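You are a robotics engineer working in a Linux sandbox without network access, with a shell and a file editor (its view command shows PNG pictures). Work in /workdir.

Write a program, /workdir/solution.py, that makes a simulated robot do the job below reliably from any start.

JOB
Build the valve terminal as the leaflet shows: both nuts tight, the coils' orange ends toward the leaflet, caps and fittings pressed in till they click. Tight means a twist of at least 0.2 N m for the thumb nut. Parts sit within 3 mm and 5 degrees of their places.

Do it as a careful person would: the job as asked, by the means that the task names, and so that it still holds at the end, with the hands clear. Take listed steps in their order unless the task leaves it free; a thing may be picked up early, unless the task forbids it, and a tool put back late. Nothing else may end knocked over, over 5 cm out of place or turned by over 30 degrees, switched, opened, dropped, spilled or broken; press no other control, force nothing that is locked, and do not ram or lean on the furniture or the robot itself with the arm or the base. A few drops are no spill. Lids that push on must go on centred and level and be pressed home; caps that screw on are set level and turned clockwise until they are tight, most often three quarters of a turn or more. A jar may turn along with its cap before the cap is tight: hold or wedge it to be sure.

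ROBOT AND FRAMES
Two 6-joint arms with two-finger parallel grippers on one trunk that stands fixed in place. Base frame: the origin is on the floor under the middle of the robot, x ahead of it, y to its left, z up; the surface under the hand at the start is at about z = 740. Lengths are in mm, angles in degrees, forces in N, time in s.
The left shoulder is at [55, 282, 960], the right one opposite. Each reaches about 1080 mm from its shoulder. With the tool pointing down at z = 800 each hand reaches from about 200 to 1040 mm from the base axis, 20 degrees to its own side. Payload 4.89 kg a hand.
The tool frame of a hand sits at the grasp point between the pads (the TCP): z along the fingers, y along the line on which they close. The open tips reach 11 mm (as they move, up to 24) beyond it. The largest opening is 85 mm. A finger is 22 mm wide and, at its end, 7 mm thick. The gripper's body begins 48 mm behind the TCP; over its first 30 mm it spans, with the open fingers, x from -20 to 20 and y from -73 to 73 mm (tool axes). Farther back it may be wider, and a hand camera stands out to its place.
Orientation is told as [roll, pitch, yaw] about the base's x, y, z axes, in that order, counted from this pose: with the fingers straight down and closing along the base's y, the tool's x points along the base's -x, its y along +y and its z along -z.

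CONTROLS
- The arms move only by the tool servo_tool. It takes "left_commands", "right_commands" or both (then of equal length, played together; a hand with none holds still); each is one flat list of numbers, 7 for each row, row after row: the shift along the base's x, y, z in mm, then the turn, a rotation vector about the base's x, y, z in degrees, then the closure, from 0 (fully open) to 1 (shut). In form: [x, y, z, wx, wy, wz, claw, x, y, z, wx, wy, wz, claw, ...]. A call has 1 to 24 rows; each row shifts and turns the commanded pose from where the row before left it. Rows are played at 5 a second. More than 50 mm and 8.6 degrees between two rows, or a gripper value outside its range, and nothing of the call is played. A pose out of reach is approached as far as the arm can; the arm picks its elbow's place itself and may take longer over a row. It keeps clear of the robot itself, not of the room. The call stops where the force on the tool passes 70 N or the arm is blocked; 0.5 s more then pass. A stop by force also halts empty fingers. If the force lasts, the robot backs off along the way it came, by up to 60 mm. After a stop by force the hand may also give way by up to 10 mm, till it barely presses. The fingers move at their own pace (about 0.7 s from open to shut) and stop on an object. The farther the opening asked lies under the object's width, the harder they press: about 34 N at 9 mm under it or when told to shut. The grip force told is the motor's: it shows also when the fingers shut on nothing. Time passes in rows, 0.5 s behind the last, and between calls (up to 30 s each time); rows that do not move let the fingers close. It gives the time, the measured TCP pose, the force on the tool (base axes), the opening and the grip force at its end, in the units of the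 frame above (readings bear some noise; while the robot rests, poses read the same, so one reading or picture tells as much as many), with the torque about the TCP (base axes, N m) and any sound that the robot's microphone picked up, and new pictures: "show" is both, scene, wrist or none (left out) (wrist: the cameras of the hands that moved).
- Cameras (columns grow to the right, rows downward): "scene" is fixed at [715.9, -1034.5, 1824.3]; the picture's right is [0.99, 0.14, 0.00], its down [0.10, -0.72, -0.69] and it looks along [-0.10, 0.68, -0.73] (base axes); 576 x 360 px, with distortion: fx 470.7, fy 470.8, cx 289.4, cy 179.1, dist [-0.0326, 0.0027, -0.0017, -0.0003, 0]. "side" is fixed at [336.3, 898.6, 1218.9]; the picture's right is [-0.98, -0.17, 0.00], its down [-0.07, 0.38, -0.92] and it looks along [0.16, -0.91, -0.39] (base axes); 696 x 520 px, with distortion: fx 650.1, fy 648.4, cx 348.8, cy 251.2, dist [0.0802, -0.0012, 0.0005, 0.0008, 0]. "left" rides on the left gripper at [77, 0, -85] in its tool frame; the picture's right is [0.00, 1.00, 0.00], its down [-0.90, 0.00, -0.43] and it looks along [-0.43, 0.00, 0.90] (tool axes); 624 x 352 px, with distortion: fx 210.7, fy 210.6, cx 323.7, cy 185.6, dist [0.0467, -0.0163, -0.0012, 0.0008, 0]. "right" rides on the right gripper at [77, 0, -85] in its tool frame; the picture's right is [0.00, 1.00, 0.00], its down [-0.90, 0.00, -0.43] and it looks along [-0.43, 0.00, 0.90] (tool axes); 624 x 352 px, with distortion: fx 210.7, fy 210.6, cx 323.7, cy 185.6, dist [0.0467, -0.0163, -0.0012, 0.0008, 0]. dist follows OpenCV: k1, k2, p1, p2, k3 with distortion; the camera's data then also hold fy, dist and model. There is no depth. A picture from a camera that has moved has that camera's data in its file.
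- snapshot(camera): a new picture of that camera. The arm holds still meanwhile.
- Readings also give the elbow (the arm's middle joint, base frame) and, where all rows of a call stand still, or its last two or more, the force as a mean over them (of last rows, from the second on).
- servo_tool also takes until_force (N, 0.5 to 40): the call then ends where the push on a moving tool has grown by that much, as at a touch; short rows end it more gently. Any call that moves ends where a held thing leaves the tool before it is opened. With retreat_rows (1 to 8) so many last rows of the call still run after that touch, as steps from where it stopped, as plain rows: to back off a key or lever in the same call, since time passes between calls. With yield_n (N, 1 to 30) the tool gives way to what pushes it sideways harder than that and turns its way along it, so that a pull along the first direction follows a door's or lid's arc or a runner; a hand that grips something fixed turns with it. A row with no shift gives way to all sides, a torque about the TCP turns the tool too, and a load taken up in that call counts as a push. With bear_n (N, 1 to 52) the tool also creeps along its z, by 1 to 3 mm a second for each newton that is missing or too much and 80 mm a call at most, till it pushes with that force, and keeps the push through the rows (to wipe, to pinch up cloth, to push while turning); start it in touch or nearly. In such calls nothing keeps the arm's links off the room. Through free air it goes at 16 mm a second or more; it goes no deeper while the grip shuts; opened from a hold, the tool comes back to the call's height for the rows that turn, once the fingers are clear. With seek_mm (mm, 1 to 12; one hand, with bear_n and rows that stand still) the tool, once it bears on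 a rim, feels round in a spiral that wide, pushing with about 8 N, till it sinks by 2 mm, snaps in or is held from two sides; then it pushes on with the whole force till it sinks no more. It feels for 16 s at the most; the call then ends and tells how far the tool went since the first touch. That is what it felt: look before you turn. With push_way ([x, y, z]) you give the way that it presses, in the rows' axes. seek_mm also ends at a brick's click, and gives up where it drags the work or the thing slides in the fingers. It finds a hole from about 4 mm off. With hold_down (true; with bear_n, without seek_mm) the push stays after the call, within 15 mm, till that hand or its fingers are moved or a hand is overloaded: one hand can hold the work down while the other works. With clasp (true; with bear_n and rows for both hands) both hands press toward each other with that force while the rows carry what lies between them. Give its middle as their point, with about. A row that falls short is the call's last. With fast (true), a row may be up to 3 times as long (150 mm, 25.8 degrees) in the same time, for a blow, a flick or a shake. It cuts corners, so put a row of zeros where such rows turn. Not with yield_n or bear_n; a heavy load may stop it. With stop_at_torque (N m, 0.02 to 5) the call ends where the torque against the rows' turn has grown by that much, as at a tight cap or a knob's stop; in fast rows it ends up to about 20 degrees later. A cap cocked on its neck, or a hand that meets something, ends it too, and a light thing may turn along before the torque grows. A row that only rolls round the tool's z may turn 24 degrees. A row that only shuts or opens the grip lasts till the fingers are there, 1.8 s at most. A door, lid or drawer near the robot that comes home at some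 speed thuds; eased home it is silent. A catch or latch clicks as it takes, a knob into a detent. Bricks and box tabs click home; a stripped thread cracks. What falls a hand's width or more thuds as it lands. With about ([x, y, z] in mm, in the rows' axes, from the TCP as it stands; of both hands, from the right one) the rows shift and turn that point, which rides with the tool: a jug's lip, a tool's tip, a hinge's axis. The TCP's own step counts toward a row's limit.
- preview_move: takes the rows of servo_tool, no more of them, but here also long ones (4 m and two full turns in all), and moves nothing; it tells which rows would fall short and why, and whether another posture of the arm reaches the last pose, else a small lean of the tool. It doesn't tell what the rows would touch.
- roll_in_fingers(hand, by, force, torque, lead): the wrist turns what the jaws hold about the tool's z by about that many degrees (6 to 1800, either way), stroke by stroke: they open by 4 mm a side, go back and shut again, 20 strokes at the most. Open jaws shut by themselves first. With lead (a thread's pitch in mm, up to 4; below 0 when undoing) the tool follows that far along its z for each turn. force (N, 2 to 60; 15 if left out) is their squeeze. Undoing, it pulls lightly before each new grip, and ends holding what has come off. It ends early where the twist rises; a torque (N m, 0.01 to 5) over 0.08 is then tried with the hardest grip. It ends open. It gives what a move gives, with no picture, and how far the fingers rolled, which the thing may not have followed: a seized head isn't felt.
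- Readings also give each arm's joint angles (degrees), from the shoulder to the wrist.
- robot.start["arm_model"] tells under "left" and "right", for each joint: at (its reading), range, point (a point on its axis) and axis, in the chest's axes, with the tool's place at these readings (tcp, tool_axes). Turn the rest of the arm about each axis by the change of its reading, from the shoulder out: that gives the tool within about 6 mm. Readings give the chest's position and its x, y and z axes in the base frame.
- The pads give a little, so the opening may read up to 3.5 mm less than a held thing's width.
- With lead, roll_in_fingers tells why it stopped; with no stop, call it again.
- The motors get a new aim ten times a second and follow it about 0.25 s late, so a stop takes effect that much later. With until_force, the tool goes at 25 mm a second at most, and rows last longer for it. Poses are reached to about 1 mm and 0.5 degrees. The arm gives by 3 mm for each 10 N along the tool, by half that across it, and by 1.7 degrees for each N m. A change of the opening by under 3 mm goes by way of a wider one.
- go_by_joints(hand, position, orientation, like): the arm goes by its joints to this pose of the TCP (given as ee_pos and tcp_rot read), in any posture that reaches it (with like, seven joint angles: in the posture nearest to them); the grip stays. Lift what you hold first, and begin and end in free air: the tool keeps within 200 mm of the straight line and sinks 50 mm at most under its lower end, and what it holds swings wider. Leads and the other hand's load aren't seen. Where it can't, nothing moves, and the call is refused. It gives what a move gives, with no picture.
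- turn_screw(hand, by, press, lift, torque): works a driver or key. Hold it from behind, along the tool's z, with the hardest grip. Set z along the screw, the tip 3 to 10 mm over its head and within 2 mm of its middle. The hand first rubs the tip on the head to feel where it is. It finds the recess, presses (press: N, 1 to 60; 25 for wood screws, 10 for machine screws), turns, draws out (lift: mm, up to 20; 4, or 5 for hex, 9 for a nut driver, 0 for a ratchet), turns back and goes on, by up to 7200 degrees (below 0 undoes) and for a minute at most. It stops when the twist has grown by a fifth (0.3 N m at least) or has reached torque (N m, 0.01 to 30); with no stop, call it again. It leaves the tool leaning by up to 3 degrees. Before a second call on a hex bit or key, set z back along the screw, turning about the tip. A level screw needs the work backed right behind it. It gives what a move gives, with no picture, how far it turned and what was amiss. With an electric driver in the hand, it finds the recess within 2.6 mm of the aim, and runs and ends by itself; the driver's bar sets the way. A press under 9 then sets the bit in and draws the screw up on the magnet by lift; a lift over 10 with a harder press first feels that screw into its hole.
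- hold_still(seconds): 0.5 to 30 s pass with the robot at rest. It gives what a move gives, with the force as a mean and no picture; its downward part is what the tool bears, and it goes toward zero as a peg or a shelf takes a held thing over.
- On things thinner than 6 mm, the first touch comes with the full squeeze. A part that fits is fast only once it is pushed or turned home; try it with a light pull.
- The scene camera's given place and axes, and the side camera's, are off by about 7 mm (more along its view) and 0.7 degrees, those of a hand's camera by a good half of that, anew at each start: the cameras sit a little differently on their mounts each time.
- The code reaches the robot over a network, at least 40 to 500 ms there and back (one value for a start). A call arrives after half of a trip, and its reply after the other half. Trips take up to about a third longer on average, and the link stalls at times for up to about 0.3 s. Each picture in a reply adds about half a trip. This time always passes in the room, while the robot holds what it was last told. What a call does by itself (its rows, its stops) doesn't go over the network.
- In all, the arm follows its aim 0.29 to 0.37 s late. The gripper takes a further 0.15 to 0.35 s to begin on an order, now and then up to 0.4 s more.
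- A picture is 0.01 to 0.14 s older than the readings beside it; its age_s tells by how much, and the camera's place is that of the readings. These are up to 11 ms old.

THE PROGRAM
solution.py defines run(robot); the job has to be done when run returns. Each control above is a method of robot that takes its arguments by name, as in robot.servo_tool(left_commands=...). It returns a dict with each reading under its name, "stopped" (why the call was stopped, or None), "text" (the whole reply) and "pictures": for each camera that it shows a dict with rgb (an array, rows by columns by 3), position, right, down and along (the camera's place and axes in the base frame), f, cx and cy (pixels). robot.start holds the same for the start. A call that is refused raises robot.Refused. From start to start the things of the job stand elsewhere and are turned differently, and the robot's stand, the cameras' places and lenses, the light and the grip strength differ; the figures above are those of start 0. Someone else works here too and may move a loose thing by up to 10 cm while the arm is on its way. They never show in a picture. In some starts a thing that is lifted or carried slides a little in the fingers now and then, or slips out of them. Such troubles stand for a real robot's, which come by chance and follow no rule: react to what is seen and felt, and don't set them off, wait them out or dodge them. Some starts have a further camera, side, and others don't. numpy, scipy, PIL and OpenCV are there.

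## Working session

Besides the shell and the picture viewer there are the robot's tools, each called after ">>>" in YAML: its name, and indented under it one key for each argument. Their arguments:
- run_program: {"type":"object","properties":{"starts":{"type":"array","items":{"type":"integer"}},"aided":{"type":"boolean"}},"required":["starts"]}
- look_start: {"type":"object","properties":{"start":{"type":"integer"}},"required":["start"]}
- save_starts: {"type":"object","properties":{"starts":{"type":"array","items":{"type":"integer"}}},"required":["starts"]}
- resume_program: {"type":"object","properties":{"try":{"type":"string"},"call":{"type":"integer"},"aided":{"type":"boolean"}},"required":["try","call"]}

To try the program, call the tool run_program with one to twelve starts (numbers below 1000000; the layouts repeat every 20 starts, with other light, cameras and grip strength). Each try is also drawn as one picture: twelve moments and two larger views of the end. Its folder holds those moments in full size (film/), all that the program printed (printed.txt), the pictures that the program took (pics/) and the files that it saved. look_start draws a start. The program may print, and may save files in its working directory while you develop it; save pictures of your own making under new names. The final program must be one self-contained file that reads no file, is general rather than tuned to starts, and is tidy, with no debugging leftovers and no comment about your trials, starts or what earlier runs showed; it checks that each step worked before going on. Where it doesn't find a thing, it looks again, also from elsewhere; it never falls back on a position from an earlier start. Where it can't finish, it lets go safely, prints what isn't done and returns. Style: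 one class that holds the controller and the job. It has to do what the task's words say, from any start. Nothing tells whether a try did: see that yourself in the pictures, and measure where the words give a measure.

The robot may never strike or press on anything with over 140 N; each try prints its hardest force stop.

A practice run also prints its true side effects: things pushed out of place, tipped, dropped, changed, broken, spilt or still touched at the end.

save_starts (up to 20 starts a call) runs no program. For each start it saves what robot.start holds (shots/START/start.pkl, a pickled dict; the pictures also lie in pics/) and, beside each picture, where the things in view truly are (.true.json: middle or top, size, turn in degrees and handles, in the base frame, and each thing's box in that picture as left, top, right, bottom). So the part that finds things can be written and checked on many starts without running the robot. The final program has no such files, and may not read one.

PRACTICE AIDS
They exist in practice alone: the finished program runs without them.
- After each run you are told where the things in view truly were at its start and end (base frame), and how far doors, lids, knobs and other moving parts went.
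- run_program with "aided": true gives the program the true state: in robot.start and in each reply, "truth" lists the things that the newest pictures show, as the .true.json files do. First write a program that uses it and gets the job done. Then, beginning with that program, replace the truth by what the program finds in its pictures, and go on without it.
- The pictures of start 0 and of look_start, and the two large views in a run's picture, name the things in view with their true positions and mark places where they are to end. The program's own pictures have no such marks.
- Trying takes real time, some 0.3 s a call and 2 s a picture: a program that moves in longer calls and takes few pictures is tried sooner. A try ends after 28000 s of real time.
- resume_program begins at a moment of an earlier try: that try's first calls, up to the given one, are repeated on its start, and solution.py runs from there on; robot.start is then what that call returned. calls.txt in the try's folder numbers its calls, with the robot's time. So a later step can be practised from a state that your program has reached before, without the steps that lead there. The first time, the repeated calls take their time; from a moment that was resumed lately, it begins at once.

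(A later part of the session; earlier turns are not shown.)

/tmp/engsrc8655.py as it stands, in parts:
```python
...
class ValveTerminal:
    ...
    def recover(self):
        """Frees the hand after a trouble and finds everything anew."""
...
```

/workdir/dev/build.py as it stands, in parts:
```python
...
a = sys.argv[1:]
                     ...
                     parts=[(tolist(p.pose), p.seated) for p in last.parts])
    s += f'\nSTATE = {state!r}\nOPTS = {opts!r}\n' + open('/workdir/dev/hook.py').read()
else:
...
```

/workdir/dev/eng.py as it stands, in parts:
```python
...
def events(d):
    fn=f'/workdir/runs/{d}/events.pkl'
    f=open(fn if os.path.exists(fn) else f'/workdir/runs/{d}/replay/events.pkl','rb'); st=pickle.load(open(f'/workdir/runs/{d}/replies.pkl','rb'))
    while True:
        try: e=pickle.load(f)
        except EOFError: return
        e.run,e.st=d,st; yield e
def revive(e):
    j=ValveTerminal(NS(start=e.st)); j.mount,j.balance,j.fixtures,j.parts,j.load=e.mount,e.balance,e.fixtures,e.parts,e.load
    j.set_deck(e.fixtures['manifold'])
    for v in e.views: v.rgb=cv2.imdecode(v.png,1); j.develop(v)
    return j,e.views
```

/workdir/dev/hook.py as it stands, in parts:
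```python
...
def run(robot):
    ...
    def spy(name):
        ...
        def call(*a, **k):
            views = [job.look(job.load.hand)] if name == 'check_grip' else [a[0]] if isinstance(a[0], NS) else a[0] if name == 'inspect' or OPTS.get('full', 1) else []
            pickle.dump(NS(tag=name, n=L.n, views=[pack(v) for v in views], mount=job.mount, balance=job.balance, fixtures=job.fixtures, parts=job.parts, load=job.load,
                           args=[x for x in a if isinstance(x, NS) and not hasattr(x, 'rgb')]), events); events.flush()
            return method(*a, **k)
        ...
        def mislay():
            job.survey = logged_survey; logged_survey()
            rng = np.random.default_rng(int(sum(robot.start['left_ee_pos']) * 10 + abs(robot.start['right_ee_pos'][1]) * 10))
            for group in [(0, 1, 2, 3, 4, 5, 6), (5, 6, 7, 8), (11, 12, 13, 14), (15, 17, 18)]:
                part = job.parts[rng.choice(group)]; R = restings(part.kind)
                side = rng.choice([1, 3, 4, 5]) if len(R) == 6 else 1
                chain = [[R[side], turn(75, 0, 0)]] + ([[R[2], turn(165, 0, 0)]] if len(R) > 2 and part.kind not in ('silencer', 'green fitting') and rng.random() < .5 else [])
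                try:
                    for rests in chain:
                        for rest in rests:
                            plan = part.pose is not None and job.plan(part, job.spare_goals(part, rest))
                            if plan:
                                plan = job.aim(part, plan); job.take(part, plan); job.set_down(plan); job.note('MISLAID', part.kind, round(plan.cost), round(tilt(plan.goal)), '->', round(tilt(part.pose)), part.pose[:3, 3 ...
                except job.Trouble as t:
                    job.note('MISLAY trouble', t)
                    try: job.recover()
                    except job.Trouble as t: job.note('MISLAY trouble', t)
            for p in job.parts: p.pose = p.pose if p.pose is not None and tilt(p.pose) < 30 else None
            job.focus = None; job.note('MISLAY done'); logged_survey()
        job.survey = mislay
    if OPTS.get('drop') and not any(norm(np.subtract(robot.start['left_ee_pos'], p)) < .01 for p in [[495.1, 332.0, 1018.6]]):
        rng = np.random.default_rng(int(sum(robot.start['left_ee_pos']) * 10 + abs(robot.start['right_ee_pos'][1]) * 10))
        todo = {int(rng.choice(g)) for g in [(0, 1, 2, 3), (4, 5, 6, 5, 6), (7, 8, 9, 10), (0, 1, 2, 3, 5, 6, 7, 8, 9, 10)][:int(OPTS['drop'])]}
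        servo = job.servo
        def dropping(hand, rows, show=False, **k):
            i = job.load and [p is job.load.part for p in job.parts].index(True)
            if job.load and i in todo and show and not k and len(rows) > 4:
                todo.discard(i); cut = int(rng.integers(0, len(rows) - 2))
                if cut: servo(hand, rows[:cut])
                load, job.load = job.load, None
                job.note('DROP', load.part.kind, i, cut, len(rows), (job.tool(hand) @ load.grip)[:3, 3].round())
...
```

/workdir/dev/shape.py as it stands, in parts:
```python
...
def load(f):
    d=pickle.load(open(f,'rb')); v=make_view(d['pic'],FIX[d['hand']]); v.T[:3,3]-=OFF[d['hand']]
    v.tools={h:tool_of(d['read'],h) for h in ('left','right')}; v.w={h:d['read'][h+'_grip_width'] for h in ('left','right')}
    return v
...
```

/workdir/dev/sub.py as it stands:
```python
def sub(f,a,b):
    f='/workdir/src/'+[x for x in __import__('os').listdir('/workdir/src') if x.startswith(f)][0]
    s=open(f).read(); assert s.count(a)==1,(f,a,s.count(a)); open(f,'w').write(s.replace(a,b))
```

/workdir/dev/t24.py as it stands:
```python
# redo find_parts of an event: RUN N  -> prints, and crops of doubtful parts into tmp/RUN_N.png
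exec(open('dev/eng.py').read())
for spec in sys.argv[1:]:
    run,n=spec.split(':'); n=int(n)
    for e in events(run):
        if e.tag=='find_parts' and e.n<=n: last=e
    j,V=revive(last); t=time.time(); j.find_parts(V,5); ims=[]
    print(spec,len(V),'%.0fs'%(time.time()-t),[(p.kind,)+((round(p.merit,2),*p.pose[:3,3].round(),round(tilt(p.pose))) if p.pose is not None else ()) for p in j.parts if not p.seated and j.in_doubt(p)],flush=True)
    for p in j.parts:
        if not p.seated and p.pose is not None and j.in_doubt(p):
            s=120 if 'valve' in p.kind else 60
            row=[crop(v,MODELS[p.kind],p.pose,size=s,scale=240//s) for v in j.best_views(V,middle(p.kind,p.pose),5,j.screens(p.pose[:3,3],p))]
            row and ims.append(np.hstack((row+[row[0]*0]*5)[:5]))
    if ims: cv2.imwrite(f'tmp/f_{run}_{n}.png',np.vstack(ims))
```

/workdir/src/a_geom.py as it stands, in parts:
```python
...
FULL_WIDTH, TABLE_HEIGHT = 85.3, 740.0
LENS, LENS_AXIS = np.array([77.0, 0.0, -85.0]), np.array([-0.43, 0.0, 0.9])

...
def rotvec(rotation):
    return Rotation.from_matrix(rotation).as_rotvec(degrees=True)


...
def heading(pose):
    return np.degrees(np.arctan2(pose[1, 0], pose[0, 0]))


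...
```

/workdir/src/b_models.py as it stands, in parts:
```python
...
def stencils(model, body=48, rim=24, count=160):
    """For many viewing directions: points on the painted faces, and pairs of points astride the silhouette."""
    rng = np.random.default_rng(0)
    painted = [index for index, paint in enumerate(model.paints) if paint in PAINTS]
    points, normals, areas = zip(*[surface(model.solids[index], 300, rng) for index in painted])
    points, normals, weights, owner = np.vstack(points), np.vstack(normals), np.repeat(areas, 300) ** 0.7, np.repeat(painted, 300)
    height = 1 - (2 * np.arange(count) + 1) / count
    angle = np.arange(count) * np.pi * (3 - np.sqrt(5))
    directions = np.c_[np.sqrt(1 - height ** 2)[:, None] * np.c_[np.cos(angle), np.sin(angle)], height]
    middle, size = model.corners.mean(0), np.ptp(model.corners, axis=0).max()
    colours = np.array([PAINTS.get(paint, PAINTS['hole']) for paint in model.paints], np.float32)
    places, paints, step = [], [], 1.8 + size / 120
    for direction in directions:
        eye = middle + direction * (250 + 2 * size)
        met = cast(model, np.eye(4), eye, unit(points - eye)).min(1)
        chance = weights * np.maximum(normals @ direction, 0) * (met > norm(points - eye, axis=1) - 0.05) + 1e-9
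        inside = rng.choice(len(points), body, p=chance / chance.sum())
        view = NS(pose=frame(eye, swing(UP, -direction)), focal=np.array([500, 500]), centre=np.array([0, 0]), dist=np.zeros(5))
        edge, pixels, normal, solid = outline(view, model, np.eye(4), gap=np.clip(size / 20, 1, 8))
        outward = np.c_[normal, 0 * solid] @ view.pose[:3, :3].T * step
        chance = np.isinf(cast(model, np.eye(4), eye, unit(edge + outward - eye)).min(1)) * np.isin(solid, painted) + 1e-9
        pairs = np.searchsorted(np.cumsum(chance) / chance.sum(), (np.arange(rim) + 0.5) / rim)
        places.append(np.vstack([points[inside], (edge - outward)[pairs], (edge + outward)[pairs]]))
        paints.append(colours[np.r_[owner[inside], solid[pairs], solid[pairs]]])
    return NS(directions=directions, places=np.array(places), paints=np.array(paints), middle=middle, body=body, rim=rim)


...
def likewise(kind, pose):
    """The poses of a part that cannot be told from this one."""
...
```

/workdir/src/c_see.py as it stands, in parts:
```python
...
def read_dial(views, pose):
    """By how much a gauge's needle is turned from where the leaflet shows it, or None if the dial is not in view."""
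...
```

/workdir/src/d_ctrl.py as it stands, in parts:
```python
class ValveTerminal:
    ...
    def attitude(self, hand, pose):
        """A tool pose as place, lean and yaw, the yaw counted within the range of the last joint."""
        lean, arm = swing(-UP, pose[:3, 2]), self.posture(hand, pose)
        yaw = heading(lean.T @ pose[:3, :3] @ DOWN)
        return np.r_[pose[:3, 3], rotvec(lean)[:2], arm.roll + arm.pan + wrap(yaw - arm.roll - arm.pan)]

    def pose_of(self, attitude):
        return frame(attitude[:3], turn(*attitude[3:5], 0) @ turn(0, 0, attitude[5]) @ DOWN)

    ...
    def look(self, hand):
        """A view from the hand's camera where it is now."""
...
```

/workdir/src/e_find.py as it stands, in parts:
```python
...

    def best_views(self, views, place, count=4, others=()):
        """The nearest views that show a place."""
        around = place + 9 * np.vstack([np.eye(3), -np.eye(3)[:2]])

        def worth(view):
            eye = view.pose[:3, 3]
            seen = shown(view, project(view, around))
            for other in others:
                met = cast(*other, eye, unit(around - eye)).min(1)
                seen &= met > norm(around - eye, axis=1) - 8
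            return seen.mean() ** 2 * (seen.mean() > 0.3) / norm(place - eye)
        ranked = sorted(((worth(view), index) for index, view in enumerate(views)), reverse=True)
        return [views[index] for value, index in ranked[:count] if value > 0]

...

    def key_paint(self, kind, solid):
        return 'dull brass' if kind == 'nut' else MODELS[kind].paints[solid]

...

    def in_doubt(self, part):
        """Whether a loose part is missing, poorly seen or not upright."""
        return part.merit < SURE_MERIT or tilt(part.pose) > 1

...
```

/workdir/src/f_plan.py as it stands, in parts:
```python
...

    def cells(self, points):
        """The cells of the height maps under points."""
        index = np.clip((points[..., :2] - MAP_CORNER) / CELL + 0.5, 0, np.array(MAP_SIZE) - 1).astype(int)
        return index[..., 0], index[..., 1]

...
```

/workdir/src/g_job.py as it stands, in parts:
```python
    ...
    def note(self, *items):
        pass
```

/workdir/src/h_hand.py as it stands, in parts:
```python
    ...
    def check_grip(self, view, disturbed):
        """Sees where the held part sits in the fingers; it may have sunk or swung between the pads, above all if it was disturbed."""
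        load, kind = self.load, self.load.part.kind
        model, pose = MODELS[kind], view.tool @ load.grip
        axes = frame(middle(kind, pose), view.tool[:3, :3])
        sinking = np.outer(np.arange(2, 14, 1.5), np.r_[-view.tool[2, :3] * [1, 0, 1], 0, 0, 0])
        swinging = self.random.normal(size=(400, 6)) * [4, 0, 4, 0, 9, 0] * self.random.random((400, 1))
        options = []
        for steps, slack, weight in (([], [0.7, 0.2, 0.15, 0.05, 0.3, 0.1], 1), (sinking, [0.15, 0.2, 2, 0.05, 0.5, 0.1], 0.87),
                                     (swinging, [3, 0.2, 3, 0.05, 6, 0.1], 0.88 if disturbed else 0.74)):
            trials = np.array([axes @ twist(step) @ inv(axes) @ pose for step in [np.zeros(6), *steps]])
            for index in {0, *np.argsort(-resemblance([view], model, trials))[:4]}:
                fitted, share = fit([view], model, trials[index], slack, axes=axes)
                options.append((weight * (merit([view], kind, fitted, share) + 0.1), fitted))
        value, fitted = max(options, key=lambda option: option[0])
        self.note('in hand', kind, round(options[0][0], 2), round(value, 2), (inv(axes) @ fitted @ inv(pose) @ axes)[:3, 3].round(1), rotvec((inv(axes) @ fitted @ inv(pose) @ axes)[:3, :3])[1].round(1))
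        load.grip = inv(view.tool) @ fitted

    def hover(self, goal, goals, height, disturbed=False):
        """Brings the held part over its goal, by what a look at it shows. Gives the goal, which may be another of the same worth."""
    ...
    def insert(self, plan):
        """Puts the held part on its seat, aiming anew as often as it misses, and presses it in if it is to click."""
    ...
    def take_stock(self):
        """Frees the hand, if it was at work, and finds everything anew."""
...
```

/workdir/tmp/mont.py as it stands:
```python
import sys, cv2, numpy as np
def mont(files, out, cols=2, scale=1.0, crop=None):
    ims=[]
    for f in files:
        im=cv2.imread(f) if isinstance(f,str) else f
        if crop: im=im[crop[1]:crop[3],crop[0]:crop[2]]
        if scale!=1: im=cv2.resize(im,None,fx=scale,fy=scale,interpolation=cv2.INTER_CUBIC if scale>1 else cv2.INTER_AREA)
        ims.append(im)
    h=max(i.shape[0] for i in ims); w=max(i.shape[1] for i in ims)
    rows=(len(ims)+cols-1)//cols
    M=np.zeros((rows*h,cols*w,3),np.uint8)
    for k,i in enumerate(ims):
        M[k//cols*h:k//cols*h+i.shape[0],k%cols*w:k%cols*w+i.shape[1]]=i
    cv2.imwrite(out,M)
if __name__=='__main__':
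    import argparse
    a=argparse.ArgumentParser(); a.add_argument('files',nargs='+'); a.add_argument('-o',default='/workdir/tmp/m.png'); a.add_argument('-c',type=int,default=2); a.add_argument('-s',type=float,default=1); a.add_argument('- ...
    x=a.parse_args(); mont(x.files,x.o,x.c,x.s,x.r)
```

```bash
cd /workdir && python3 - <<'EOF'
import sys; sys.path.insert(0,'dev')
from sub import sub
sub('a_', "LENS, LENS_AXIS = np.array([77.0, 0.0, -85.0]), np.array([-0.43, 0.0, 0.9])", "LENS = np.array([77.0, 0.0, -85.0])")
sub('b_', "edge, pixels, normal, solid = outline", "edge, _, normal, solid = outline")
sub('h_', """        value, fitted = max(options, key=lambda option: option[0])
        self.note('in hand', kind, round(options[0][0], 2), round(value, 2), (inv(axes) @ fitted @ inv(pose) @ axes)[:3, 3].round(1), rotvec((inv(axes) @ fitted @ inv(pose) @ axes)[:3, :3])[1].round(1))
        load.grip = inv(view.tool) @ fitted""", """        load.grip = inv(view.tool) @ max(options, key=lambda option: option[0])[1]
        self.note('in hand', kind, round(options[0][0], 2), round(max(o[0] for o in options), 2), (inv(axes) @ view.tool @ load.grip @ inv(pose) @ axes)[:3, 3].round(1), rotvec((inv(axes) @ view.tool @ load.grip @ inv(pose) @ axes)[:3, :3])[1].round(1))""")
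sub('d_', "    def pose_of(self, attitude):", "    @staticmethod\n    def pose_of(attitude):")
sub('e_', "    def best_views(self, views,", "    @staticmethod\n    def best_views(views,")
sub('e_', "    def key_paint(self, kind,", "    @staticmethod\n    def key_paint(kind,")
sub('e_', "    def in_doubt(self, part", "    @staticmethod\n    def in_doubt(part")
sub('f_', "    def cells(self, points", "    @staticmethod\n    def cells(points")
s=open('dev/hook.py').read()
s=s.replace("[job.look(job.load.hand)] if name == 'check_grip' else [a[0]]", "[a[0]]").replace("job.recover()", "job.take_stock()")
s=s.replace("todo = {int(rng.choice(g)) for g in [(0, 1, 2, 3), (4, 5, 6, 5, 6), (7, 8, 9, 10), (0, 1, 2, 3, 5, 6, 7, 8, 9, 10)][:int(OPTS['drop'])]}",
 "todo = {int(rng.choice(g)) for g in ([(11, 12, 13, 14), (15, 16, 17, 18)] if OPTS.get('late') else [(0, 1, 2, 3), (4, 5, 6, 5, 6), (7, 8, 9, 10), (0, 1, 2, 3, 5, 6, 7, 8, 9, 10)])[:int(OPTS['drop'])]}")
open('dev/hook.py','w').write(s)
EOF
cat dev/eng.py; ls runs | tail -14; python3 dev/build.py
```

```text
import sys, pickle, glob, json, time, os
sys.path.insert(0,'/workdir/tmp')
from mont import mont
src=''.join(open(f).read() for f in sorted(glob.glob('/workdir/src/*.py')))
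fn=f'/tmp/engsrc{os.getpid()}.py'; open(fn,'w').write(src); exec(compile(src,fn,'exec'))
np.set_printoptions(suppress=True,linewidth=200,precision=2,legacy='1.25')
NAME={'blue solenoid valve':'blue valve','white solenoid valve':'white valve','solenoid coil':'coil','clamp bar':'bar','red coil cap':'cap','thumb nut':'nut','exhaust silencer':'silencer'}
def true_pose(t):
    k=NAME[t['name']]; T=frame([*t['centre'][:2],t['foot_top_z'][0]],turn(0,0,t['yaw']+(0 if k=='bar' else 90)))
    return k,T@frame([6 if 'valve' in k else -6.3 if k=='coil' else 0,0,0])
def ready(s):
    d = pickle.load(open(sorted(glob.glob(f'/workdir/runs/*_start{s}/survey.pkl'))[-1], 'rb'))
    j=ValveTerminal(NS(start=d['log'][0]['read'])); V=[]; truth={}
    for l in d['log']:
        j.reply=dict(l['read'],pictures={l['hand']:l['pic']}); V.append(j.look(l['hand']))
        for t in l['truth'] or []: truth[(t['name'], *np.round(np.array(t['centre']) / 3))] = t
    j.set_deck(frame(d['M'])); j.q=j.calibrate(V)
    return j,V,list(truth.values())
def draw(v, items, scale=3):
    im = cv2.resize(v.rgb[:, :, ::-1], None, fx=scale, fy=scale, interpolation=cv2.INTER_CUBIC)
    for m, T in items:
        for p in (outline(v, m, T)[1] + .5) * scale - .5: im[int(round(p[1])), int(round(p[0]))] = (0, 255, 0)
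    return im
def crop(v,m,T,size=36,scale=5,lines=True):
    c=project(v,apply(T,m.corners)).mean(0); g=np.stack(np.meshgrid(*[np.arange(-size*scale//2,size*scale//2)/scale]*2),-1)+c
    im=np.clip(255*(np.clip(cv2.remap(v.image,g[...,0].astype('f4'),g[...,1].astype('f4'),cv2.INTER_CUBIC),0,255)/255)**.75,0,255).astype(np.uint8)[:,:,::-1].copy()
    if lines:
        for p in ((outline(v,m,T,gap=1.)[1]-c+size/2)*scale).round().astype(int):
            if (p>=0).all() and (p<size*scale).all(): im[p[1],p[0]]=(0,255,0)
    return im
ALL=(0,1,2,6,9,10,12,13,14,17,19)
def events(d):
    fn=f'/workdir/runs/{d}/events.pkl'
    f=open(fn if os.path.exists(fn) else f'/workdir/runs/{d}/replay/events.pkl','rb'); st=pickle.load(open(f'/workdir/runs/{d}/replies.pkl','rb'))
    while True:
        try: e=pickle.load(f)
        except EOFError: return
        e.run,e.st=d,st; yield e
def revive(e):
    j=ValveTerminal(NS(start=e.st)); j.mount,j.balance,j.fixtures,j.parts,j.load=e.mount,e.balance,e.fixtures,e.parts,e.load
    j.set_deck(e.fixtures['manifold'])
    for v in e.views: v.rgb=cv2.imdecode(v.png,1); j.develop(v)
    return j,e.views
022_start68
022_start70
023_start101
023_start102
023_start105
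023_start108
023_start109
023_start111
023_start112
023_start113
023_start115
023_start117
023_start118
023_start119
1692 lines
```

```bash
cd /workdir && cat > dev/t25.py <<'EOF'
# offline test of hover() with the recorded in-hand views, and of the planning helpers
exec(open('/workdir/dev/eng.py').read())
for run in sys.argv[1:]:
    for e in events(run):
        if e.tag == 'check_grip' and e.load.part.kind in ('gauge', 'nut'):
            j, V = revive(e); v = V[0]; hand = j.load.hand
            slot = [p for p in j.parts if p.kind == j.load.part.kind and not p.seated][0]
            goals = likewise(slot.kind, j.deck @ slot.seat); held = v.tool @ j.load.grip
            goal = goals[np.argmax((goals[:, :3, :3] * held[:3, :3]).sum((1, 2)))]
            moves = []
            j.travel = lambda h, p, **k: moves.append(p); j.trim = lambda *a: None; j.look = lambda h: v
            g = j.hover(goal, goals, 19)
            n = read_dial([v], v.tool @ j.load.grip) if slot.kind == 'gauge' else None
            print(run, slot.kind, hand, 'needle', n, 'goal', round(heading(inv(j.deck) @ goal)), '->', round(heading(inv(j.deck) @ g)), 'moves', len(moves), [j.attitude(hand, m)[3:].round() for m in moves])
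EOF
python3 dev/t25.py 023_start101 023_start115 023_start111 023_start108; timeout 280 python3 dev/t24.py 023_start102:0 2>&1 | tail -25
```

```text
023_start101 nut left needle None goal -30 -> -30 moves 1 [array([ -0.,  -0., -30.])]
023_start101 nut right needle None goal 15 -> 15 moves 1 [array([-0., -0., 15.])]
023_start101 gauge right needle 30 goal -30 -> -30 moves 1 [array([ -0.,  -0., -30.])]
023_start115 nut right needle None goal 30 -> 30 moves 1 [array([ 0., -0., 30.])]
023_start115 nut right needle None goal 0 -> 0 moves 1 [array([ 0., -0.,  0.])]
Traceback (most recent call last):
  File "/workdir/dev/t24.py", line 7, in <module>
    j,V=revive(last); t=time.time(); j.find_parts(V,5); ims=[]
               ^^^^
NameError: name 'last' is not defined. Did you mean: 'cast'?Traceback (most recent call last):
  File "/workdir/dev/t25.py", line 12, in <module>
    g = j.hover(goal, goals, 19)
  File "/tmp/engsrc8889.py", line 1376, in hover
    raise self.Trouble(f'there is no room to set the {load.part.kind} down as it is now held')
ValveTerminal.Trouble: there is no room to set the gauge down as it is now held
```

```bash
cd /workdir && sed -i 's/^            g = j.hover(goal, goals, 19)/            if tilt(held) > 10: print(run, "lying"); continue\n            g = j.hover(goal, goals, 19)/' dev/t25.py && python3 dev/t25.py 023_start115 023_start111 023_start108 023_start117; cat dev/t24.py; timeout 280 python3 dev/t24.py 023_start102:200 2>&1 | tail -25
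```

```text
023_start115 nut right needle None goal 30 -> 30 moves 1 [array([ 0., -0., 30.])]
023_start115 nut right needle None goal 0 -> 0 moves 1 [array([ 0., -0.,  0.])]
023_start115 lying
023_start115 gauge right needle None goal 75 -> 75 moves 1 [array([ 43., -12.,  75.])]
023_start111 nut left needle None goal -15 -> -15 moves 1 [array([ -0.,  -0., -15.])]
023_start111 nut right needle None goal 15 -> 15 moves 1 [array([  4., -14.,  15.])]
023_start111 gauge right needle 7 goal -15 -> -7 moves 2 [array([ -4., -14., -15.]), array([ -2., -15.,  -7.])]
023_start108 nut right needle None goal 30 -> 30 moves 1 [array([-0., -0., 30.])]
023_start108 nut right needle None goal 0 -> 0 moves 1 [array([-0., -0.,  0.])]
023_start108 gauge right needle -106 goal 105 -> 106 moves 1 [array([ -0.,  -0., 105.])]
023_start117 nut right needle None goal 30 -> 30 moves 1 [array([-0., -0., 30.])]
023_start117 nut right needle None goal 0 -> 0 moves 1 [array([-0., -0., -0.])]
023_start117 gauge right needle 32 goal -30 -> -32 moves 1 [array([ -0.,  -0., -30.])]
# redo find_parts of an event: RUN N  -> prints, and crops of doubtful parts into tmp/RUN_N.png
exec(open('dev/eng.py').read())
for spec in sys.argv[1:]:
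    run,n=spec.split(':'); n=int(n)
    for e in events(run):
        if e.tag=='find_parts' and e.n<=n: last=e
    j,V=revive(last); t=time.time(); j.find_parts(V,5); ims=[]
    print(spec,len(V),'%.0fs'%(time.time()-t),[(p.kind,)+((round(p.merit,2),*p.pose[:3,3].round(),round(tilt(p.pose))) if p.pose is not None else ()) for p in j.parts if not p.seated and j.in_doubt(p)],flush=True)
    for p in j.parts:
        if not p.seated and p.pose is not None and j.in_doubt(p):
            s=120 if 'valve' in p.kind else 60
            row=[crop(v,MODELS[p.kind],p.pose,size=s,scale=240//s) for v in j.best_views(V,middle(p.kind,p.pose),5,j.screens(p.pose[:3,3],p))]
            row and ims.append(np.hstack((row+[row[0]*0]*5)[:5]))
    if ims: cv2.imwrite(f'tmp/f_{run}_{n}.png',np.vstack(ims))
023_start102:200 29 67s [('coil', 0.65, 629.0, -369.0, 742.0, 11)]
```

```bash
cd /workdir && python3 dev/build.py && cp solution.py tmp/solution_v7_clean.py && rm -rf src_v7 && cp -r src src_v7 && grep -n "note\|print(" solution.py
```

```text
1692 lines
1672:                print(f'Trouble: {trouble}.')
1676:                    return print('Giving up.')
1687:        print('Not done: ' + ', '.join(missing) + '.' if missing else 'The valve terminal is built.')
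```

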